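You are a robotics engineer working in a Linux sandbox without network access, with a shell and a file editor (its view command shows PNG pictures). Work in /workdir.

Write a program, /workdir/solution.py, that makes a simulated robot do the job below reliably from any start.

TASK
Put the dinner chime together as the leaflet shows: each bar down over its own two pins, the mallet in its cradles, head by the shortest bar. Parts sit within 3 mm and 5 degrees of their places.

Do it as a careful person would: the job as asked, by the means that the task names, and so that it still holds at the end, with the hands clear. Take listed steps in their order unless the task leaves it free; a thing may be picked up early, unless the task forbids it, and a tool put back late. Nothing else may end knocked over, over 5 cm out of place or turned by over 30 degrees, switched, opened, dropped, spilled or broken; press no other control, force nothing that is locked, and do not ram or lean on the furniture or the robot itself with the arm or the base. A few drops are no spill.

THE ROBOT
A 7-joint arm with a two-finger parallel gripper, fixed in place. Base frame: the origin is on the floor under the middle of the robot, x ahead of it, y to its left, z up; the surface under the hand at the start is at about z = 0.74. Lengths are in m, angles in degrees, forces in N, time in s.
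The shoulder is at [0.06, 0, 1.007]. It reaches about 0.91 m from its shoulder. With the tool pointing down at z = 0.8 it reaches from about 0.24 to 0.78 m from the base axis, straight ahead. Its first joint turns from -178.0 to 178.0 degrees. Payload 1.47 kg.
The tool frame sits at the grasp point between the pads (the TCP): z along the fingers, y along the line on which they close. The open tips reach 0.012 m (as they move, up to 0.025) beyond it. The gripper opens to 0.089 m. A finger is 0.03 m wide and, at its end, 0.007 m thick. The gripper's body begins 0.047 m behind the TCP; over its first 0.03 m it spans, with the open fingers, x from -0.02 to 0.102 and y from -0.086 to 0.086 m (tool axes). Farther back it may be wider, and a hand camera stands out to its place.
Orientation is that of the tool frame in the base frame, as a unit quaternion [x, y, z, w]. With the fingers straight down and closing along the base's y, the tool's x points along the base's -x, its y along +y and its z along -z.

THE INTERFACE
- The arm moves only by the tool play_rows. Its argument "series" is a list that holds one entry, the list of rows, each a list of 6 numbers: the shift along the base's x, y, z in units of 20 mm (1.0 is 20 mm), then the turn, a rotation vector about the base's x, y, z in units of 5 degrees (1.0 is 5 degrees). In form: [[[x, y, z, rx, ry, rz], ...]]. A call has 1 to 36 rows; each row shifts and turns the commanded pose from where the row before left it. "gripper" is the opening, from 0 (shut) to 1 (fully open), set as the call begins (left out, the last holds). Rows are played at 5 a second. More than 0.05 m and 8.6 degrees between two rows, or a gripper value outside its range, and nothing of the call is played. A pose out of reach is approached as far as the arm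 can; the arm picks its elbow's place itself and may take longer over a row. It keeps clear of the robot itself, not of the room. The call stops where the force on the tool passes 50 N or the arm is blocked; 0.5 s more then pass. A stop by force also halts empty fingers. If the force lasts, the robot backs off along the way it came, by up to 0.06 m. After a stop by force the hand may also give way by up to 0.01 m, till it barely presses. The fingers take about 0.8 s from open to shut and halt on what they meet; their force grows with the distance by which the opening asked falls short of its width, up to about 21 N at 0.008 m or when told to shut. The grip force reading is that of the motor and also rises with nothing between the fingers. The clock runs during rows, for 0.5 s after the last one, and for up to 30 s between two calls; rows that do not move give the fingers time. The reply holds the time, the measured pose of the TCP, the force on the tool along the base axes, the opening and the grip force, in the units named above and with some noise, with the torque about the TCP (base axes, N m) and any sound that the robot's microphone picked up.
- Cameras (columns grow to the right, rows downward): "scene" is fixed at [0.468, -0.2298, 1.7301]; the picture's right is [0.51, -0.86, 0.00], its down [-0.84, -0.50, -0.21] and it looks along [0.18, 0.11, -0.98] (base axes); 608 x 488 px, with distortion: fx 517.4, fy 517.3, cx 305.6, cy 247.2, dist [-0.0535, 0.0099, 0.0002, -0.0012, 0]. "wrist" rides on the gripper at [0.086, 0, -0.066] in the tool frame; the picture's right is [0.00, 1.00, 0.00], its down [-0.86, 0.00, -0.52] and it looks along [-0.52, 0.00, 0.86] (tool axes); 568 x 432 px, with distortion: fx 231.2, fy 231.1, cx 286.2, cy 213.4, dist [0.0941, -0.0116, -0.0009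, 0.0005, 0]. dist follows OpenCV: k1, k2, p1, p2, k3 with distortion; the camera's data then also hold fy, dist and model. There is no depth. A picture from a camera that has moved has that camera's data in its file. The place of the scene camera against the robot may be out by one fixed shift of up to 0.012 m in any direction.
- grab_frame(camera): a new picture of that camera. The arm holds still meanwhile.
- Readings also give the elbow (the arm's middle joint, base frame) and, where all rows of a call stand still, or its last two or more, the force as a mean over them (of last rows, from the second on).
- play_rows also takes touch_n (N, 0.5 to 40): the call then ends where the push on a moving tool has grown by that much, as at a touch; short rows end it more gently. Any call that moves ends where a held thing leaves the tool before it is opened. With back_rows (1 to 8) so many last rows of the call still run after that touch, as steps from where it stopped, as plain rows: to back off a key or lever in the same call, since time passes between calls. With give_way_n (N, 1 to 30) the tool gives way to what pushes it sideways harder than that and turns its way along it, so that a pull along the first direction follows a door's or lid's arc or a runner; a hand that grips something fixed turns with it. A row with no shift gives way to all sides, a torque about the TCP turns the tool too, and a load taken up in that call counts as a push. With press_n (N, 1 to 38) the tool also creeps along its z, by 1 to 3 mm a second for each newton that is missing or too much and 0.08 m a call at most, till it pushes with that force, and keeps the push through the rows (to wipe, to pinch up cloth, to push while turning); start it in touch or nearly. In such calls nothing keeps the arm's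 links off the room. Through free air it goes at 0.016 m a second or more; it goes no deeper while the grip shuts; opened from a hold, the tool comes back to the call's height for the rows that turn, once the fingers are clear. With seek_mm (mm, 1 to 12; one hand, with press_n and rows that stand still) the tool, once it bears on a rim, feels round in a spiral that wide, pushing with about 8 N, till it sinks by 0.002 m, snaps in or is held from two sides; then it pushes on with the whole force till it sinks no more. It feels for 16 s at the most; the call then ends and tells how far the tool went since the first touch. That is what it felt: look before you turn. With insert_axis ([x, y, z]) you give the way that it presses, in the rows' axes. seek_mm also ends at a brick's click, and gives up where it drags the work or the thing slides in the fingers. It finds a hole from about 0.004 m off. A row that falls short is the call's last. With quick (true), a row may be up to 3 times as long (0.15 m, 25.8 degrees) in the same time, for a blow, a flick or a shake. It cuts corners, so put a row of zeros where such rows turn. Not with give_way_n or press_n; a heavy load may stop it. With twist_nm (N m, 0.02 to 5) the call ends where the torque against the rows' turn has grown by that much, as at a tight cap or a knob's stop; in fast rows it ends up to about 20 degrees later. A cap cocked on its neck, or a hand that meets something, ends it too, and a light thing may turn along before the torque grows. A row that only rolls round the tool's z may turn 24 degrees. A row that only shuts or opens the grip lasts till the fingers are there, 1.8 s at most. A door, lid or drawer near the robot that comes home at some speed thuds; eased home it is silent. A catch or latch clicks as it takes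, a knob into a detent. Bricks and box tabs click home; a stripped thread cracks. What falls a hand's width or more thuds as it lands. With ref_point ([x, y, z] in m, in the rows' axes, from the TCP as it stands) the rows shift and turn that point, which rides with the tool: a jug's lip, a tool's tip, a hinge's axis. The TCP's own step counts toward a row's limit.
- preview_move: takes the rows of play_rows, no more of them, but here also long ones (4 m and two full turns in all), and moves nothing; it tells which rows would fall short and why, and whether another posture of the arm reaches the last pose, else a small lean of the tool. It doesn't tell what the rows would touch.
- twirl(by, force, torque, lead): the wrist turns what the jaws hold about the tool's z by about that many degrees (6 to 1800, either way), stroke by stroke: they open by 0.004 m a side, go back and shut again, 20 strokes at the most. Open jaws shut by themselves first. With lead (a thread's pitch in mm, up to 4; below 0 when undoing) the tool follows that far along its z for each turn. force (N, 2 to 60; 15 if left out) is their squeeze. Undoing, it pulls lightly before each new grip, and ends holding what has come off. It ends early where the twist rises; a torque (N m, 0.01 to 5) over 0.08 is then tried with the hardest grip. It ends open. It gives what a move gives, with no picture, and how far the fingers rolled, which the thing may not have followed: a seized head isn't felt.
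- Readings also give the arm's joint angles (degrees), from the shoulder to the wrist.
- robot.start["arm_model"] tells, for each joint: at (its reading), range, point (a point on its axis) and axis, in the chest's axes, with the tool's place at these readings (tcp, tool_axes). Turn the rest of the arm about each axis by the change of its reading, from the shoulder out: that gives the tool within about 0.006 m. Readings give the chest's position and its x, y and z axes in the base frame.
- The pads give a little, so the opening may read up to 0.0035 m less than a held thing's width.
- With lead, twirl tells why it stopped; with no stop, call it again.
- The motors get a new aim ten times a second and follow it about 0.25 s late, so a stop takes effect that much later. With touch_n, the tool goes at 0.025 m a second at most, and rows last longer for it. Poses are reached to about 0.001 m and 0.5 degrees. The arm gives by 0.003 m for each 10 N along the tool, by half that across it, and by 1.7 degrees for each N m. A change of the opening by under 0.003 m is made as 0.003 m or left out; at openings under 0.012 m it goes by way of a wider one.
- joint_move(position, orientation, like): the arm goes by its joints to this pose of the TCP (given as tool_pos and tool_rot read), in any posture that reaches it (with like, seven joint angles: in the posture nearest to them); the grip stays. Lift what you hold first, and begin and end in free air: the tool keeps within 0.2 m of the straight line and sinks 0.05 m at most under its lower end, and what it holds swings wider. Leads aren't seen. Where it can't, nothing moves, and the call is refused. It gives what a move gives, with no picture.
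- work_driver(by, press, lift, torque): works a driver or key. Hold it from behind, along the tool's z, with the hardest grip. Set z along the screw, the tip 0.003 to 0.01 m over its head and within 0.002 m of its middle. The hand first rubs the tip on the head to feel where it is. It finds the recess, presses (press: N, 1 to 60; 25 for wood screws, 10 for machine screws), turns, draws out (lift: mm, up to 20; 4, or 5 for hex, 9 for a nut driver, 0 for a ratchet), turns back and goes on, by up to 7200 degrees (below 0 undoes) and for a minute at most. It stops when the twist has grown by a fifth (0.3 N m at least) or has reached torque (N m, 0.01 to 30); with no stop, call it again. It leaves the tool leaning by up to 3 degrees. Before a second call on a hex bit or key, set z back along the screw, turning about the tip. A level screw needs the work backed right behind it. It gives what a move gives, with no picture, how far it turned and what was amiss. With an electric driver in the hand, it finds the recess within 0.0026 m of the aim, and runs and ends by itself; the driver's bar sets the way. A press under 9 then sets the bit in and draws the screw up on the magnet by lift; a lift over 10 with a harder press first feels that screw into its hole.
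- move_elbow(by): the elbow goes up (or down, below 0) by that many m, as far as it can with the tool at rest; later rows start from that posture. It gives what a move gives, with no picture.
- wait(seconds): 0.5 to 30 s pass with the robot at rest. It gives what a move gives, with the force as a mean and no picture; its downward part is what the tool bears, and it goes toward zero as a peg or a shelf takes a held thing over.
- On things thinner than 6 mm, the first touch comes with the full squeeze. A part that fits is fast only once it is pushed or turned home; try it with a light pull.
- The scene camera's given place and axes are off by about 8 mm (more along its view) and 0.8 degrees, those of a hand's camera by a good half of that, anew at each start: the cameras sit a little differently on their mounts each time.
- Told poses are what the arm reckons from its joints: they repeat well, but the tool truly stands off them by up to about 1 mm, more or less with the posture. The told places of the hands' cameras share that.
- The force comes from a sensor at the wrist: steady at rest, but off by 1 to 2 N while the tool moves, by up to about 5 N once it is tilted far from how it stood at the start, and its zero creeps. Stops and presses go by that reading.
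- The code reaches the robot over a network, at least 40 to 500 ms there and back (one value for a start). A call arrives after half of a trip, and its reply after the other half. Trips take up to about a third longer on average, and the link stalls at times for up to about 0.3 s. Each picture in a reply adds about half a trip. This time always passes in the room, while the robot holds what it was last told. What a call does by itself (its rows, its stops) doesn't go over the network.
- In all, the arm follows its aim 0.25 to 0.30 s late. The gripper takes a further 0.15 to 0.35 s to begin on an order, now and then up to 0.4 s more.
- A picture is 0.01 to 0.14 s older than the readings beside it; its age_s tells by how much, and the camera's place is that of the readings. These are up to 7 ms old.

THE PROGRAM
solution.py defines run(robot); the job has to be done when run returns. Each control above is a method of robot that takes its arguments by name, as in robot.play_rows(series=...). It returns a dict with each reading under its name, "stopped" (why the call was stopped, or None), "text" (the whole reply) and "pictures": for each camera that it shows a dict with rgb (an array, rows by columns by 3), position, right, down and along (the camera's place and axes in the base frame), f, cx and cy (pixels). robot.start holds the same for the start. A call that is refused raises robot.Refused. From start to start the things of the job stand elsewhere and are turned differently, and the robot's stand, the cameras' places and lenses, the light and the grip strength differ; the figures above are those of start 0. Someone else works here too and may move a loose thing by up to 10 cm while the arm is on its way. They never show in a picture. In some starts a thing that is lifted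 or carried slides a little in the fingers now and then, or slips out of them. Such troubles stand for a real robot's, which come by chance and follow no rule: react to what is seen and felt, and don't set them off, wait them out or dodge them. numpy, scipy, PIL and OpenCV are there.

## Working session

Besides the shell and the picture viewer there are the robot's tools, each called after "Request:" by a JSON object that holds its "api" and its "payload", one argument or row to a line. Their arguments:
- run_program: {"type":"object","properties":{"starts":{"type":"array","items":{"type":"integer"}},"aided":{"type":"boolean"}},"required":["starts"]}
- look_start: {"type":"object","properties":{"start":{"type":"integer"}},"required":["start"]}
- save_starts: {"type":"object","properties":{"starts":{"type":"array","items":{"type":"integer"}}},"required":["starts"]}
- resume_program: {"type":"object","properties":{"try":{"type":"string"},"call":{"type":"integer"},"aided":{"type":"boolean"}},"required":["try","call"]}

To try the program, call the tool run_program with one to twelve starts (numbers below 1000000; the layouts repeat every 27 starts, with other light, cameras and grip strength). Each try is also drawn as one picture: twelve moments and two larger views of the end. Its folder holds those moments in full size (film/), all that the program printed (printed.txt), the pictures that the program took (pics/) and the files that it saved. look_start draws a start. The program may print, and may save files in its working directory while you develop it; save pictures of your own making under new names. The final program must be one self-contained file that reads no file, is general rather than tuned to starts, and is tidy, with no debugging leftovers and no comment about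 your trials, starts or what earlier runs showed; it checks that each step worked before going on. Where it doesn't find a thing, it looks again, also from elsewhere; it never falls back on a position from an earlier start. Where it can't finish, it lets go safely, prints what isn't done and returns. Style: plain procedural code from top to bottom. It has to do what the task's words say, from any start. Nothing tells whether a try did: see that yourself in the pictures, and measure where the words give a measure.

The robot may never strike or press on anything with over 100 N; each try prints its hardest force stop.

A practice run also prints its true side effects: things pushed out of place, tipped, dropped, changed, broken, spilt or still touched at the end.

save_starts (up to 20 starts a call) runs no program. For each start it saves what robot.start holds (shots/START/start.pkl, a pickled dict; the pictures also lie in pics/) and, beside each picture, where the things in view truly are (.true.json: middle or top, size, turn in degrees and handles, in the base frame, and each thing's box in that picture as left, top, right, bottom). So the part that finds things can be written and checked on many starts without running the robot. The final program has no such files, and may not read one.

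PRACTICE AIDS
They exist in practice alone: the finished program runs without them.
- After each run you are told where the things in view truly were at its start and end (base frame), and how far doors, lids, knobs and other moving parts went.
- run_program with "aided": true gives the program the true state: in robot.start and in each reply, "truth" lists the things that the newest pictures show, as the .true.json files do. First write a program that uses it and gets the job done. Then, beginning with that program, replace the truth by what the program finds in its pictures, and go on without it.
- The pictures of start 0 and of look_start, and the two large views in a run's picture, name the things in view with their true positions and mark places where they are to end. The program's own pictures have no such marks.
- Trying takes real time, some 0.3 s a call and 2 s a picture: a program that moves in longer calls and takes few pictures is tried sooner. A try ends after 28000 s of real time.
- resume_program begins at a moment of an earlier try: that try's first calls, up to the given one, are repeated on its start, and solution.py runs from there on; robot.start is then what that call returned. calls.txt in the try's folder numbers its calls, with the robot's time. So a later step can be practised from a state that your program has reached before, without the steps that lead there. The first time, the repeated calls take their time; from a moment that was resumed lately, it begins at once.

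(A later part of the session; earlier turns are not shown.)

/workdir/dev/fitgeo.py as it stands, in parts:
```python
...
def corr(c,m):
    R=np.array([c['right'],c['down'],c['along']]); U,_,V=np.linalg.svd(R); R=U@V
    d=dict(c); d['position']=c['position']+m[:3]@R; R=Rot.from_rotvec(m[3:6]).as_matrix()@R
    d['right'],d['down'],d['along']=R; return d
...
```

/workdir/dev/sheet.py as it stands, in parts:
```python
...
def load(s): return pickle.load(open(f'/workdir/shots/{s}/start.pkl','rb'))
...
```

View /workdir/dev/a.png

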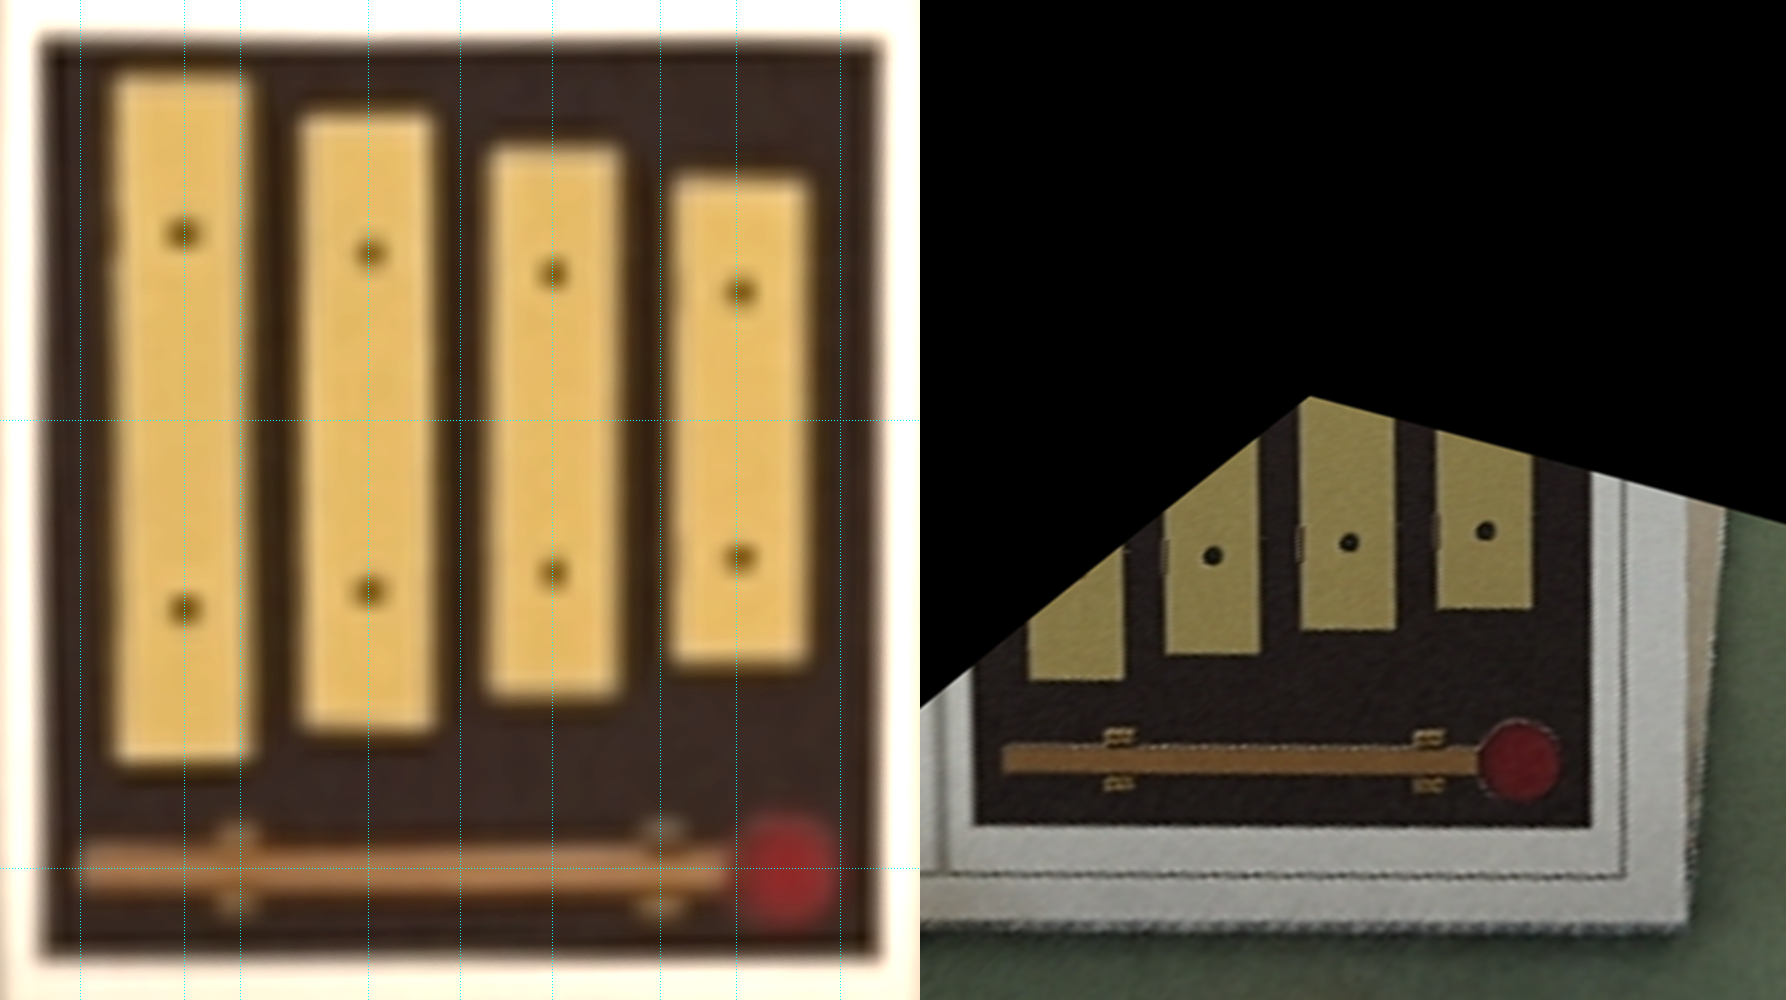

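```bash
cd /workdir/dev; cat > p1_vision.py <<'E'
"""Put the dinner chime together: four bars over their pins, longest first, then the mallet in its cradles.

Poses are 4 x 4 matrices in the base frame. A bar's and the mallet's frame sits at its middle, x along it (toward
the mallet's head) and z up. The box's frame sits under its middle, x toward the shortest bar, y away from the cradles.
"""
import itertools

import cv2
import numpy as np
from scipy.ndimage import gaussian_filter1d
from scipy.spatial.transform import Rotation

# The parts, in metres.
NAMES = ["longest bar", "long bar", "short bar", "shortest bar", "mallet"]
LENGTHS = [0.170, 0.152, 0.135, 0.120, 0.190]
MALLET = 4
BAR_WIDTH, BAR_THICK, HOLE_RADIUS, HOLE_SHARE = 0.032, 0.009, 0.0027, 0.276
HEAD_X, HEAD_RADIUS, SHAFT_RADIUS = 0.081, 0.014, 0.005
BOX_X, BOX_Y, BOX_TOP, BOX_RIM, FELT_TOP, PIN_TOP = 0.1044, 0.1144, 0.044, 0.0423, 0.050, 0.065
FELT_X, FELT_Y, DISC_RADIUS = 0.017, 0.006, 0.012
SLOTS_X, SLOTS_Y = [-0.069, -0.023, 0.023, 0.069], 0.020
CRADLES_X, CRADLES_Y, CRADLED_Z = [-0.055, 0.050], -0.092, 0.060

# The arm and the hand.
SHOULDER = np.array([0.06, 0.0, 1.007])
WRIST_BACK, WRIST_ASIDE, MOST_STRETCH, LEAST_STRETCH = 0.2468, 0.076, 0.645, 0.25
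FULL_OPENING, FINGER_HALF = 0.0887, 0.015
FINGER_SHAPE = [(0, 0.007), (0.012, 0.008), (0.024, 0.009), (0.035, 0.011), (0.044, 0.020), (0.060, 0.034)]

# Colour mixes that fall off across an edge, from inside to outside; ANY takes every change of colour.
ANY, DARK_WOOD, RED, NOT_RED = (0, 0, 0), (0.5, -1, 0), (1, -1, 0), (-1, 1, 0)

state = {}


# ---------------------------------------------------------------- geometry

def shift(x=0.0, y=0.0, z=0.0):
    pose = np.eye(4)
    pose[:3, 3] = x, y, z
    return pose


def turn(axis, degrees):
    pose = np.eye(4)
    pose[:3, :3] = Rotation.from_euler(axis, degrees, degrees=True).as_matrix()
    return pose


def twist(six):
    """The pose for a shift and a rotation vector."""
    pose = shift(*six[:3])
    pose[:3, :3] = cv2.Rodrigues(np.array(six[3:], float))[0]
    return pose


def carry(pose, points):
    return np.asarray(points, float) @ pose[:3, :3].T + pose[:3, 3]


def unit(vectors):
    return vectors / (np.linalg.norm(vectors, axis=-1, keepdims=True) + 1e-12)


def wrap(degrees):
    return (degrees + 180) % 360 - 180


def bearing(vector):
    return np.degrees(np.arctan2(vector[1], vector[0]))


def pose_along(middle, direction):
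    """A pose with x along the direction and y level."""
    slope = np.degrees(np.arcsin(unit(direction)[2]))
    return shift(*middle) @ turn("z", bearing(direction)) @ turn("y", -slope)


def seat(box, part):
    """Where a part belongs."""
    if part == MALLET:
        return box @ shift(0, CRADLES_Y, CRADLED_Z)
    return box @ shift(SLOTS_X[part], SLOTS_Y, FELT_TOP + BAR_THICK / 2) @ turn("z", 90)


def over_box(point, margin=0.0):
    if state["box"] is None:
        return False
    x, y, _ = carry(np.linalg.inv(state["box"]), point)
    return abs(x) < BOX_X + margin and abs(y) < BOX_Y + margin


def tip_length(opening):
    """How far the finger tips reach beyond the TCP; they swing on links 55 mm long."""
    return np.sqrt(0.055 ** 2 - (opening / 2 - 0.0089) ** 2) - 0.030


def finger_points(opening, side):
    """The corners of one finger in the tool frame."""
    return np.array([[x, side * (opening / 2 + out), tip_length(opening) - back]
                     for back, thick in FINGER_SHAPE for x in (-FINGER_HALF, 0, FINGER_HALF) for out in (0, thick)])


# ---------------------------------------------------------------- pictures

def make_view(picture, opening=None):
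    """A picture with its camera. Given the opening, it is the wrist's: the hand is masked, the mount corrected."""
    left, _, right = np.linalg.svd(np.array([picture["right"], picture["down"], picture["along"]], float).T)
    told = shift(*picture["position"])
    told[:3, :3] = left @ right
    view = {"rgb": np.asarray(picture["rgb"], np.float32), "told": told, "camera": told, "wrist": opening is not None,
            "lens": (picture["f"], picture.get("fy", picture["f"]), picture["cx"], picture["cy"]),
            "dist": picture.get("dist", np.zeros(5))}
    view["clear"] = np.zeros(view["rgb"].shape[:2], np.uint8)
    view["clear"][4:-4, 4:-4] = 1
    if view["wrist"]:
        view["camera"] = told @ state["mount_error"]
        mounted = state["mount"] @ state["mount_error"]
        body = [[x, y, -0.047] for x in (0.0, 0.035) for y in (-0.07, 0, 0.07)] + [[0.03, 0, -0.062]]
        parts = [body]
        for side in (-1, 1):
            finger = finger_points(opening, side)
            link = [[x, side * y, -0.06] for x in (-0.018, 0.018) for y in (0.035, 0.08)]
            parts += [finger[:24], finger[18:], np.vstack([finger[30:], link])]
        for points in parts:
            outline = project(view, np.array(points), mounted).round().astype(np.int32)
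            cv2.fillConvexPoly(view["clear"], cv2.convexHull(outline), 0)
    return view


def project(view, points, camera=None):
    camera = view["camera"] if camera is None else camera
    local = (points - camera[:3, 3]) @ camera[:3, :3]
    depth = np.maximum(local[..., 2], 1e-3)
    x, y = np.clip(local[..., 0] / depth, -1.6, 1.6), np.clip(local[..., 1] / depth, -1.6, 1.6)
    k1, k2, p1, p2, k3 = view["dist"]
    fx, fy, cx, cy = view["lens"]
    r2 = x * x + y * y
    gain = 1 + r2 * (k1 + r2 * (k2 + r2 * k3))
    return np.stack([fx * (x * gain + 2 * p1 * x * y + p2 * (r2 + 2 * x * x)) + cx,
                     fy * (y * gain + p1 * (r2 + 2 * y * y) + 2 * p2 * x * y) + cy], -1)


def sample(image, pixels, mode=cv2.INTER_LINEAR):
    pixels = pixels.astype(np.float32)
    return cv2.remap(image, pixels[..., 0], pixels[..., 1], mode)


def in_sight(view, pixels):
    return sample(view["clear"], pixels[None], cv2.INTER_NEAREST)[0] > 0


def at_height(view, point, z):
    """The point on the same line of sight at another height."""
    eye = view["camera"][:3, 3]
    return eye + (point - eye) * (z - eye[2]) / (point[2] - eye[2])


def plan_view(view, z, cell):
    """The work area as from straight above, on the plane at z: its colours, what is in sight, and its points."""
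    eye = view["camera"][:3, 3]
    span = 2.0 * (eye[2] - z)
    xs = np.arange(max(0.15, eye[0] - span), min(0.98, eye[0] + span), cell)
    ys = np.arange(max(-0.85, eye[1] - span), min(0.45, eye[1] + span), cell)
    points = np.stack(np.broadcast_arrays(xs[None, :], ys[:, None], z), -1).astype(np.float32)
    pixels = project(view, points)
    return sample(view["rgb"], pixels), sample(view["clear"], pixels, cv2.INTER_NEAREST) > 0, points


def peaks(score, least, apart, most):
    """Rows and columns of the highest local maxima."""
    rows, columns = np.nonzero((score >= cv2.dilate(score, np.ones((apart, apart)))) & (score > least))
    order = np.argsort(-score[rows, columns])[:most]
    return list(zip(rows[order], columns[order]))


# ---------------------------------------------------------------- fitting outlines to pictures
# An outline is a table with one row for each point: place, tangent, outward normal, colour mix, least contrast.

def edge_row(place, tangent, outward, mix, least):
    return np.concatenate([place, tangent, outward, mix, [least]])


def block_edges(eye, middle, half, top, foot, counts, mix, least):
    """The silhouette of an upright block; without a foot, its sides that face the eye are left out."""
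    rows = []
    for axis, side in itertools.product((0, 1), (-1, 1)):
        outward, tangent = np.eye(3)[axis] * side, np.eye(3)[1 - axis]
        centre = np.array([middle[0], middle[1], top]) + outward * half[axis]
        if (eye - centre) @ outward > 0:
            if foot is None:
                continue
            centre[2] = foot
        for along in np.linspace(-1, 1, counts[axis]) * (half[1 - axis] - 0.004):
            rows.append(edge_row(centre + along * tangent, tangent, outward, mix, least))
    return rows


def ring_edges(centre, radius, count, mix, least, first=(1, 0, 0), second=(0, 1, 0)):
    rows = []
    for angle in np.arange(count) * 2 * np.pi / count:
        outward = np.cos(angle) * np.array(first) + np.sin(angle) * np.array(second)
        tangent = np.cos(angle) * np.array(second) - np.sin(angle) * np.array(first)
        rows.append(edge_row(centre + radius * outward, tangent, outward, mix, least))
    return rows


def box_outline(eye, covered=()):
    rows = block_edges(eye, (0, 0), (BOX_X, BOX_Y), BOX_RIM, 0.0, (24, 24), DARK_WOOD, 4)
    for bar, x in enumerate(SLOTS_X):
        if bar not in covered:
            rows += ring_edges(np.array([x, SLOTS_Y, BOX_TOP]), DISC_RADIUS, 8, NOT_RED, 2)
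            for side in (-1, 1):
                middle = (x, SLOTS_Y + side * HOLE_SHARE * LENGTHS[bar])
                rows += block_edges(eye, middle, (FELT_X, FELT_Y), FELT_TOP, None, (2, 6), RED, 7)
    return np.array(rows)


def bar_outline(eye, bar):
    half = (LENGTHS[bar] / 2, BAR_WIDTH / 2)
    rows = block_edges(eye, (0, 0), half, BAR_THICK / 2, -BAR_THICK / 2, (7, 18), ANY, 6)
    for side in (-1, 1):
        rows += ring_edges(np.array([side * HOLE_SHARE * LENGTHS[bar], 0, BAR_THICK / 2]), HOLE_RADIUS, 6, ANY, 6)
    return np.array(rows)


def mallet_outline(eye):
    axis, head = np.array([1.0, 0, 0]), np.array([HEAD_X, 0, 0])
    sight, distance = unit(head - eye), np.linalg.norm(head - eye)
    across = unit(np.cross(sight, axis))
    radius = HEAD_RADIUS / np.sqrt(1 - min(HEAD_RADIUS / distance, 0.5) ** 2)
    rows = ring_edges(head, radius, 28, RED, 5, np.cross(across, sight), across)
    rows = [row for row in rows if row[6] > -0.8]
    for x, side in itertools.product(np.linspace(-0.088, 0.060, 16), (-1, 1)):
        rows.append(edge_row(axis * x + side * SHAFT_RADIUS * across, axis, side * across, ANY, 4))
    for aside in np.linspace(-0.0015, 0.0015, 5):
        rows.append(edge_row(-axis * LENGTHS[MALLET] / 2 + aside * across, across, -axis, ANY, 4))
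    return np.array(rows)


def part_outline(part):
    return mallet_outline if part == MALLET else lambda eye: bar_outline(eye, part)


def trace(view, pose, outline_of, reach):
    """Look for the edge within reach pixels of each point of an outline."""
    outline = outline_of(carry(np.linalg.inv(pose), view["camera"][:3, 3]))
    outline = outline[in_sight(view, project(view, carry(pose, outline[:, :3])))]
    if len(outline) < 12:
        return None
    places, mixes = outline[:, :3], outline[:, 9:12]
    pixels, ahead, outside = (project(view, carry(pose, places + 1e-4 * step))
                              for step in (0, outline[:, 3:6], outline[:, 6:9]))
    along = unit(ahead - pixels)
    across = along[:, ::-1] * [1, -1]
    across *= np.sign(np.sum((outside - pixels) * across, 1))[:, None]
    steps = np.arange(-reach - 2, reach + 2.01, 0.25)
    line = pixels[:, None] + across[:, None] * steps[:, None]
    profile = sum(sample(view["rgb"], line + aside * along[:, None], cv2.INTER_CUBIC) for aside in (-1, 0, 1)) / 3
    fall = -4 * gaussian_filter1d(profile, 3, axis=1, order=1)
    contrast = np.where(mixes.any(1)[:, None], np.einsum("nsc,nc->ns", fall, mixes), np.linalg.norm(fall, axis=2))
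    before, here, after = contrast[:, 7:-9], contrast[:, 8:-8], contrast[:, 9:-7]
    merit = here * (here >= before) * (here >= after) * np.exp(-0.5 * (steps[8:-8] / reach) ** 2)
    best = np.arange(len(outline)), merit.argmax(1)
    bend = np.minimum(before[best] - 2 * here[best] + after[best], -1e-6)
    offset = steps[8:-8][best[1]] + np.clip(0.125 * (before[best] - after[best]) / bend, -0.25, 0.25)
    found = (merit[best] > 0) & (here[best] > outline[:, 12])
    return {"view": view, "places": places[found], "across": across[found], "sought": len(outline),
            "pixels": (pixels + across * offset[:, None])[found]}


def misses(edges, pose, camera=None):
    """How many pixels the outline at this pose lies off the traced edges."""
    pixels = project(edges["view"], carry(pose, edges["places"]), camera)
    return np.sum((pixels - edges["pixels"]) * edges["across"], 1)


def settle(misses_at, values, spreads, tolerance):
    """Robust least squares for values that are expected within spreads of zero."""
    for _ in range(4):
        miss = misses_at(values)
        slopes = np.array([misses_at(values + 1e-6 * step) - miss for step in np.eye(len(values))]).T / 1e-6
        weighted = slopes.T / (1 + (miss / tolerance) ** 2) / tolerance ** 2
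        values = values - np.linalg.solve(weighted @ slopes + np.diag(spreads ** -2.0),
                                          weighted @ miss + values / spreads ** 2)
    return values


def fit(view, start, outline_of, spreads, reaches):
    """Move a pose until its outline lies on the picture's edges. Gives the pose and the share that does."""
    values, share = np.zeros(6), 0.0
    for reach in reaches:
        edges = trace(view, start @ twist(values), outline_of, reach)
        if edges is None:
            return start, 0.0
        values = settle(lambda six: misses(edges, start @ twist(six)), values, np.array(spreads), reach / 4)
        share = np.sum(np.abs(misses(edges, start @ twist(values))) < 0.8) / edges["sought"]
    return start @ twist(values), share


def fit_box(view, start, covered, reaches=(10, 6, 3, 2, 2)):
    level = shift(start[0, 3], start[1, 3], state["table"]) @ turn("z", bearing(start[:3, 0]))
    spreads = [0.02, 0.02, 0.0005, 0.001, 0.001, 0.2] if view["wrist"] else [0.02, 0.02, 0.01, 0.01, 0.01, 0.2]
    return fit(view, level, lambda eye: box_outline(eye, covered), spreads, reaches)


def measure_mount(views, box):
    """Find the wrist camera's mounting error and the table's height from views of the box from several sides."""
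    def poses(values, index):
        own = twist(values[12 + 6 * index:18 + 6 * index])
        return box @ twist(values[6:12]), views[index]["told"] @ twist(values[:6]) @ own

    spreads = np.array([0.004] * 3 + [0.008] * 3 + [0.02, 0.02, 0.002, 1e-4, 1e-4, 0.2]
                       + ([0.0004] * 3 + [0.0005] * 3) * len(views))
    values = np.zeros(len(spreads))
    for reach in (12, 8, 4, 3, 2, 2):
        traced = {}
        for index, view in enumerate(views):
            pose, camera = poses(values, index)
            edges = trace(dict(view, camera=camera), pose, box_outline, reach)
            if edges is None:
                return None
            traced[index] = edges
        values = settle(lambda v: np.concatenate([misses(e, *poses(v, i)) for i, e in traced.items()]),
                        values, spreads, reach / 4)
    share = min(np.sum(np.abs(misses(e, *poses(values, i))) < 0.8) / e["sought"] for i, e in traced.items())
    return (twist(values[:6]), box @ twist(values[6:12])) if share > 0.55 else None


# ---------------------------------------------------------------- finding things anywhere in a picture

def redness(rgb):
    return (rgb[..., 0] - 2 * rgb[..., 1] + rgb[..., 2]) / (rgb.sum(-1) + 40)


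def find_box(view):
    """Match the pattern of dark wood, red felts and seated bars at every turn, then fit the best."""
    cell, covered = 0.003, state["seated"]
    rgb, clear, points = plan_view(view, state["table"] + FELT_TOP, cell)
    offsets = np.arange(-56, 57) * cell
    if min(rgb.shape[:2]) <= len(offsets):
        return None
    red, green = rgb[..., 0], rgb[..., 1]
    felt = np.clip((redness(rgb) - 0.2) / 0.1, 0, 1) * clear
    wood = np.clip((red / (green + 2) - 1.2) / 0.3, 0, 1) * np.clip((75 - green) / 30, 0, 1) * clear
    maps = cv2.copyMakeBorder(np.dstack([wood, felt]).astype(np.float32), 56, 56, 56, 56, cv2.BORDER_CONSTANT)
    x, y = np.meshgrid(offsets, offsets)
    pattern = np.zeros(x.shape + (2,), np.float32)
    pattern[(abs(x) < BOX_X + 0.02) & (abs(y) < BOX_Y + 0.02)] = -1, 0
    pattern[(abs(x) < BOX_X) & (abs(y) < BOX_Y)] = 1, -0.5
    for bar, slot in enumerate(SLOTS_X):
        in_line, along = abs(x - slot) < FELT_X, abs(y - SLOTS_Y)
        if bar in covered:
            pattern[in_line & (along < LENGTHS[bar] / 2)] = -1, 0
        else:
            pattern[in_line & (abs(along - HOLE_SHARE * LENGTHS[bar]) < FELT_Y)] = 0, 5
    guesses = []
    for yaw in range(0, 360, 4):
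        turned = cv2.warpAffine(pattern, cv2.getRotationMatrix2D((56, 56), -yaw, 1), x.shape)
        _, score, _, (column, row) = cv2.minMaxLoc(cv2.matchTemplate(maps, turned, cv2.TM_CCORR))
        guesses.append((score, yaw, points[row, column]))
    tried, fits = [], []
    for _, yaw, point in sorted(guesses, key=lambda guess: -guess[0]):
        if len(tried) < 4 and all(abs(wrap(yaw - other)) > 30 for other in tried):
            tried.append(yaw)
            fits.append(fit_box(view, shift(*point) @ turn("z", yaw), covered, (6, 4, 3, 2)))
    pose, share = max(fits, key=lambda result: result[1])
    return pose if share > 0.5 else None


def find_holes(view, z):
    """Small dark spots with brass all round them."""
    rgb, clear, points = plan_view(view, z, 0.001)
    smooth = cv2.GaussianBlur(rgb, (0, 0), 1.2)
    light = (smooth[..., 0] + smooth[..., 1]) / 2
    ring = np.zeros((17, 17), np.uint8)
    cv2.circle(ring, (8, 8), 7, 1)
    around = cv2.filter2D(smooth, -1, ring / ring.sum())
    brassy = (around[..., 0] > 0.98 * around[..., 1]) & (around[..., 1] > 0.6 * around[..., 0])
    brassy &= (around[..., 2] < 0.75 * around[..., 0]) | (around[..., 0] > 230)
    score = (cv2.erode(light, ring) - light) / (around[..., 0] + 25) * (brassy & clear)
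    return [points[peak].astype(float) for peak in peaks(score.astype(np.float32), 0.08, 9, 30)]


def find_bar(view, bar):
    """Try every pair of holes as every bar; keep the best pair that is this bar rather than another."""
    table, eye = state["table"], view["camera"][:3, 3]
    plane = table + 0.02
    fine = view["wrist"] and eye[2] - table < 0.3
    results = []
    for first, second in itertools.combinations(find_holes(view, plane), 2):
        middle, apart = (first + second) / 2, np.linalg.norm(second - first)
        on_box = over_box(at_height(view, middle, table + PIN_TOP), 0.06)
        fits = []
        for other in range(MALLET):
            top = eye[2] - (eye[2] - plane) * 2 * HOLE_SHARE * LENGTHS[other] / apart
            doubt = 0.004 + 0.035 * (eye[2] - plane)
            if not table + BAR_THICK - doubt < top < table + (0.085 if on_box else 0.035) + doubt:
                continue
            start = pose_along(at_height(view, middle, top), second - first) @ shift(z=-BAR_THICK / 2)
            if looks_like_brass(view, start, other):
                tilt = 0.15 if fine else 0.01
                spreads = [0.01, 0.01, 0.02, tilt / 3, tilt, 0.05]
                fits.append(fit(view, start, part_outline(other), spreads, (4, 3, 2, 2)) + (other,))
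        if fits:
            pose, share, best = max(fits, key=lambda result: result[1])
            if best == bar and share > 0.6:
                results.append((pose, share))
    return max(results, key=lambda result: result[1])[0] if results else None


def looks_like_brass(view, pose, bar):
    """Whether the top of a bar at this pose would show yellow or a highlight from end to end."""
    places = [[x * LENGTHS[bar], y, BAR_THICK / 2] for x in np.linspace(-0.45, 0.45, 13) for y in (-0.009, 0.009)]
    pixels = project(view, carry(pose, places))
    red, green, blue = sample(view["rgb"], pixels[None])[0][in_sight(view, pixels)].T
    brassy = (red > 0.98 * green) & (green > 0.55 * red) & ((blue < 0.75 * red) | (red > 230))
    return len(red) > 15 and brassy.mean() > 0.85


def find_mallet(view):
    """A round red head, with a pale shaft running from it."""
    table, cell = state["table"], 0.001
    rgb, clear, points = plan_view(view, table + HEAD_RADIUS, cell)
    red = (np.clip((redness(rgb) - 0.12) / 0.1, 0, 1) * clear).astype(np.float32)
    radii = np.hypot(*np.mgrid[-30:31, -30:31]) * cell
    inner, outer = radii < 0.011, (radii > 0.022) & (radii < 0.028)
    score = cv2.filter2D(red, -1, inner / inner.sum() - outer / outer.sum())
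    results = []
    for peak in peaks(score, 0.6, 31, 4):
        row, column = peak
        patch = np.s_[max(row - 22, 0):row + 23, max(column - 22, 0):column + 23]
        spot = np.average(points[patch].reshape(-1, 3), 0, red[patch].ravel() ** 2)
        raised = at_height(view, spot, table + CRADLED_Z)
        heads = [at_height(view, spot, table + HEAD_RADIUS)] + [raised] * int(over_box(raised, 0.05))
        for head in heads:
            for slope in (-3, 5) if head is not raised else (-15, 0):
                start = aim_shaft(view, head, slope)
                spreads = [0.01, 0.01, 0.01, 1e-4, 0.1 if view["wrist"] else 0.01, 0.05]
                results.append(fit(view, start, mallet_outline, spreads, (4, 3, 2, 2)))
    pose, share = max(results, key=lambda result: result[1], default=(None, 0))
    return pose if share > 0.6 else None


def aim_shaft(view, head, slope):
    """The mallet's pose with its head here and its tail rising by slope, turned to where a shaft shows best."""
    angles, rise = np.radians(np.arange(0, 360, 0.75)), np.radians(slope)
    tails = np.stack([np.cos(angles) * np.cos(rise), np.sin(angles) * np.cos(rise), 0 * angles + np.sin(rise)], 1)
    sides = np.stack([-np.sin(angles), np.cos(angles), 0 * angles], 1)
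    line = head + tails[:, None] * np.linspace(0.022, 0.165, 30)[:, None]
    pixels = [project(view, line + aside * sides[:, None]) for aside in (0, -0.008, 0.008)]
    middle, left, right = (sample(view["rgb"], place) for place in pixels)
    woody = (middle[..., 0] > middle[..., 1]) & (middle[..., 1] > 1.15 * middle[..., 2])
    ridge = np.minimum(np.linalg.norm(middle - left, axis=2), np.linalg.norm(middle - right, axis=2))
    score = np.sqrt(np.minimum(ridge, 60)) * woody * sample(view["clear"], pixels[0], cv2.INTER_NEAREST)
    tail = tails[gaussian_filter1d(score.mean(1), 1, mode="wrap").argmax()]
    return pose_along(head + HEAD_X * tail, -tail)


def find_part(view, part):
    return find_mallet(view) if part == MALLET else find_bar(view, part)


E
cat > tv.py <<'E'
import pickle,json,time,sys
exec(open('/workdir/dev/p1_vision.py').read())
TN=['longest chime bar','long chime bar','short chime bar','shortest chime bar','chime mallet']
def reset():
    mount=shift(0.0864,0,-0.0664); mount[:3,:3]=np.array([[0,1,0],[-.8561,0,-.5167],[-.5167,0,.8561]]).T
    state.update(table=0.74,box=None,seated=set(),mount=mount,mount_error=np.eye(4))
reset()
def lv(f):
    r=pickle.load(open(f,'rb')); k=list(r['pictures'])[-1]
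    return make_view(r['pictures'][k],r['opening'] if k=='wrist' else None),r
def err(pose,t,part):
    if pose is None: return 'NONE'
    d=(pose[:3,3]-t['centre'])*1000
    a=bearing(pose[:3,0])-t['yaw']
    if part=='box': d[2]+=32.5; a=wrap(a)
    elif part==MALLET: a=wrap(a)
    else: a=(a-90+90)%180-90
    return '%.0f,%.0f,%.0f/%.1f'%(*d,a)+('!!!' if np.hypot(*d[:2])>35 or abs(a)>5 else '')
def draw(view,items,sc=2):
    im=view['rgb'].copy(); im[view['clear']==0]=im[view['clear']==0]*0.6+[0,0,80]
    im=cv2.resize(np.clip(im*1.2,0,255).astype(np.uint8),None,fx=sc,fy=sc,interpolation=cv2.INTER_CUBIC)
    for pose,fn in items:
        if pose is None: continue
        e=trace(view,pose,fn,2)
        o=fn(carry(np.linalg.inv(pose),view['camera'][:3,3]))
        for p in project(view,carry(pose,o[:,:3])): cv2.circle(im,tuple(((p+.5)*sc-.5).round().astype(int)),1,(255,0,255),-1)
        if e:
            for p,m in zip(project(view,carry(pose,e['places'])),misses(e,pose)):
                if abs(m)<.8: cv2.circle(im,tuple(((p+.5)*sc-.5).round().astype(int)),1,(0,255,0),-1)
    return im
def sheet(ims,cols,out='/workdir/dev/a.png'):
    h=max(i.shape[0] for i in ims); w=max(i.shape[1] for i in ims)
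    ims=[np.pad(i,((0,h-i.shape[0]),(0,w-i.shape[1]),(0,0))) for i in ims]
    while len(ims)%cols: ims.append(ims[0]*0)
    cv2.imwrite(out,np.vstack([np.hstack(ims[i:i+cols]) for i in range(0,len(ims),cols)])[...,::-1])
E
cat > t4.py <<'E'
exec(open('/workdir/dev/tv.py').read())
cam=sys.argv[1]
for s in eval(sys.argv[2]):
    reset(); d=pickle.load(open(f'/workdir/shots/{s}/start.pkl','rb'))
    T={t['name']:t for t in json.load(open(f'/workdir/shots/{s}/pics/000_scene.true.json'))['things']}
    v=make_view(d['pictures'][cam],d['opening'] if cam=='wrist' else None)
    t0=time.time(); b=find_box(v); t1=time.time(); state['box']=b
    out=[err(b,T['dinner chime box'],'box')]
    for p in range(5): out.append(err(find_part(v,p),T[TN[p]],p) if TN[p] in T else '-')
    print(s,out,'%.1f %.1f'%(t1-t0,time.time()-t1),flush=True)
E
python3 t4.py scene 'range(40)'
```

```text
0 ['-10,6,0/-0.6', '-12,3,-8/-0.1', '-9,7,1/-0.7', '-11,3,-9/-0.2', '-8,7,3/-1.2', '-14,7,3/-0.7'] 0.8 1.3
1 ['5,1,-1/0.7', '9,-2,-2/0.6', '11,7,-12/-0.2', '9,-1,-3/0.8', '13,10,-18/-0.5', '4,-1,1/-0.8'] 0.8 1.4
2 ['16,6,-19/-0.9', '7,-0,-7/-1.0', '17,12,-23/1.3', '10,-0,-11/-1.0', '18,13,-24/-0.0', '6,2,1/-1.3'] 0.8 2.0
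3 ['7,7,-3/-0.2', '8,6,-6/-0.3', '12,17,-26/0.2', '9,6,-7/-0.2', '13,21,-32/-0.2', '7,7,0/0.3'] 0.8 1.3
4 ['-14,-2,12/-0.6', '-9,-9,-7/-0.2', '-10,-1,6/-0.5', '-7,-8,-9/-0.1', '-8,-1,5/-0.9', '-19,3,28/0.4'] 0.8 1.3
5 ['8,-9,-11/-0.3', '11,-16,-18/0.7', '15,-7,-27/0.0', '14,-17,-27/-0.3', '16,-6,-32/0.1', '7,-12,-18/-0.5'] 0.8 1.2
6 ['20,-3,-1/-0.5', '23,-6,-8/-0.6', '24,2,-19/-0.2', '24,-6,-11/-0.7', '26,5,-30/-0.2', '20,-3,-3/0.3'] 0.8 1.5
7 ['0,7,4/0.4', '9,4,-8/0.3', '5,10,-5/0.7', '11,3,-14/0.9', '7,12,-13/0.6', '1,5,3/0.3'] 0.8 1.3
8 ['-6,-2,12/-0.1', '10,-23,-26/0.2', '4,-1,-10/-0.1', '1,-11,-6/-0.3', '7,1,-15/-0.5', 'NONE'] 0.8 1.6
9 ['9,17,4/-0.7', '8,16,-1/-0.8', '11,18,5/-0.7', '8,17,-0/-0.6', '12,19,5/-0.6', '10,14,-20/-1.9'] 0.8 1.3
10 ['NONE', '12,9,8/0.3', '9,15,-1/0.5', 'NONE', '8,16,-3/0.4', '17,0,-18/1.1'] 0.8 1.0
11 ['10,14,17/-0.2', '12,13,11/0.6', '6,10,30/0.2', '11,13,15/0.6', '16,28,-2/2.0', '9,13,17/-0.0'] 0.8 1.3
12 ['-8,-22,0/1.0', '-2,-25,-6/1.2', 'NONE', '-1,-26,-13/1.0', '-8,-16,-24/-0.4', '-5,-30,-17/-0.4'] 0.8 1.1
13 ['-15,3,5/0.4', '-3,-3,-18/0.3', '-11,5,-6/-0.3', '-7,0,-9/-0.2', '-11,5,-4/-0.3', '-13,2,12/-0.1'] 0.8 1.0
14 ['16,-8,-8/-0.5', '17,-15,-6/-0.8', '29,2,-22/-0.8', '19,-12,-9/-0.7', '26,5,-17/-0.1', '9,-15,5/-0.0'] 0.8 1.4
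15 ['-0,-1,6/0.0', '5,-7,-9/-0.1', '3,3,-7/-0.0', '6,-5,-10/-0.6', '5,8,-21/-0.2', '-0,-1,0/-0.2'] 0.8 1.2
16 ['20,4,18/-0.6', '23,-1,6/-1.0', '23,6,18/-0.3', '22,1,10/-1.1', '29,8,3/-0.4', '16,8,25/0.4'] 0.8 1.1
17 ['-10,23,-32/-0.4', '-2,14,-55/-0.2', '-7,25,-32/-0.5', '0,16,-57/-0.0', '-5,26,-33/-0.5', '-15,26,-22/-0.3'] 0.7 1.2
18 ['-10,9,5/0.3', '-7,5,-2/0.2', '-13,9,5/0.8', '-7,7,-0/0.3', '-12,12,-3/0.7', 'NONE'] 0.8 1.3
19 ['12,-7,-1/-0.8', '8,-13,7/-1.4', '19,3,-23/-1.0', '8,-12,8/-1.3', '22,10,-31/-1.7', '5,-8,2/-1.2'] 0.8 1.3
20 ['-8,1,-3/-0.3', '-5,-3,-17/-0.2', '-1,4,-12/-0.1', '-6,-1,-11/-0.2', '1,7,-18/0.0', '-11,2,9/-1.4'] 0.7 1.3
21 ['-3,-7,-4/0.5', '-2,-9,-7/0.3', '-0,-4,-10/-0.3', '-3,-8,-1/0.4', 'NONE', '-5,-7,-4/0.0'] 0.7 1.4
22 ['-4,27,9/0.1', '-2,25,2/0.1', '-6,24,25/0.7', '-2,26,3/-0.1', '-2,38,-7/0.7!!!', '-5,24,2/-0.4'] 0.8 1.2
23 ['-1,-1,9/0.8', '2,-2,9/0.3', '3,-1,-4/0.8', '2,-2,10/0.1', '3,0,-8/0.8', '0,-5,2/0.1'] 0.7 1.2
24 ['4,10,-6/-0.1', '12,6,-25/0.1', '6,12,-8/0.4', '13,7,-25/0.1', '11,21,-36/0.6', '5,10,-5/0.5'] 0.7 1.2
25 ['-0,7,7/-0.3', '8,-6,-18/-0.2', '5,8,4/0.1', '8,-5,-17/-0.2', '7,9,-1/0.2', '-1,5,1/-0.4'] 0.8 1.2
26 ['-10,-11,-12/-0.9', '-18,-7,7/0.0', '-10,-8,-10/-0.1', '-18,-7,7/-0.1', '-10,-7,-8/-0.2', '-13,-25,-28/0.2'] 0.8 1.2
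27 ['-1,-16,8/-1.0', 'NONE', '5,-14,0/-0.5', '0,-22,1/-0.4', '8,-13,-6/-0.6', '-5,-12,16/-0.9'] 0.7 1.2
28 ['3,-11,-1/0.5', '12,-17,-14/0.6', '12,-5,-20/-0.8', '12,-14,-13/0.5', 'NONE', '3,-12,4/-0.0'] 0.7 1.0
29 ['5,25,1/0.0', '3,16,6/-0.1', '-0,40,-52/0.6!!!', '2,16,9/-0.0', '11,34,-39/0.9!!!', '2,18,-1/0.1'] 0.7 1.7
30 ['4,0,7/-0.4', '13,-6,-11/-0.4', '13,5,-11/-0.2', '13,-4,-10/-0.4', '14,8,-13/-0.4', '8,-1,-1/-1.4'] 0.7 1.0
31 ['3,10,-18/-0.2', '5,7,-27/-0.1', '4,14,-25/-0.2', '6,8,-28/0.1', '7,17,-32/-0.5', '1,11,-7/0.5'] 0.7 1.1
32 ['6,12,5/0.2', '16,7,-16/-0.0', '16,15,-18/0.4', 'NONE', '16,16,-20/0.5', '9,12,6/-0.4'] 0.7 1.0
33 ['7,-5,15/0.9', 'NONE', '3,-2,14/1.3', 'NONE', '4,-2,5/1.1', '7,-8,23/1.3'] 0.7 0.9
34 ['0,-2,4/-0.1', '-0,-8,8/-0.3', '3,3,-0/-0.2', '0,-6,9/-0.3', '6,10,-10/-0.8', '-6,-6,20/-1.0'] 0.7 1.2
35 ['13,-19,-17/-0.3', 'NONE', '8,-10,0/-0.7', 'NONE', '15,-15,-15/-0.5', '14,-33,-33/-1.2!!!'] 0.7 1.1
36 ['-3,24,2/-0.4', '-3,21,-5/-0.1', '-2,26,6/-0.6', '-4,22,1/-0.3', '-1,30,5/-1.8', '-5,21,2/0.3'] 0.7 1.6
37 ['13,9,6/-0.1', '12,8,-2/-0.2', 'NONE', '14,8,-5/-0.3', '21,11,-6/-1.3', '10,15,13/-1.5'] 0.8 1.5
38 ['-4,-5,1/-0.0', '-0,-6,-4/0.9', '-10,-9,13/0.4', '-1,-6,-2/1.0', '-2,10,-13/0.9', '-2,-8,2/-1.0'] 0.7 1.1
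39 ['18,16,-12/0.4', '14,8,1/0.4', 'NONE', '13,8,3/0.4', 'NONE', '9,7,4/0.1'] 0.8 1.3
```

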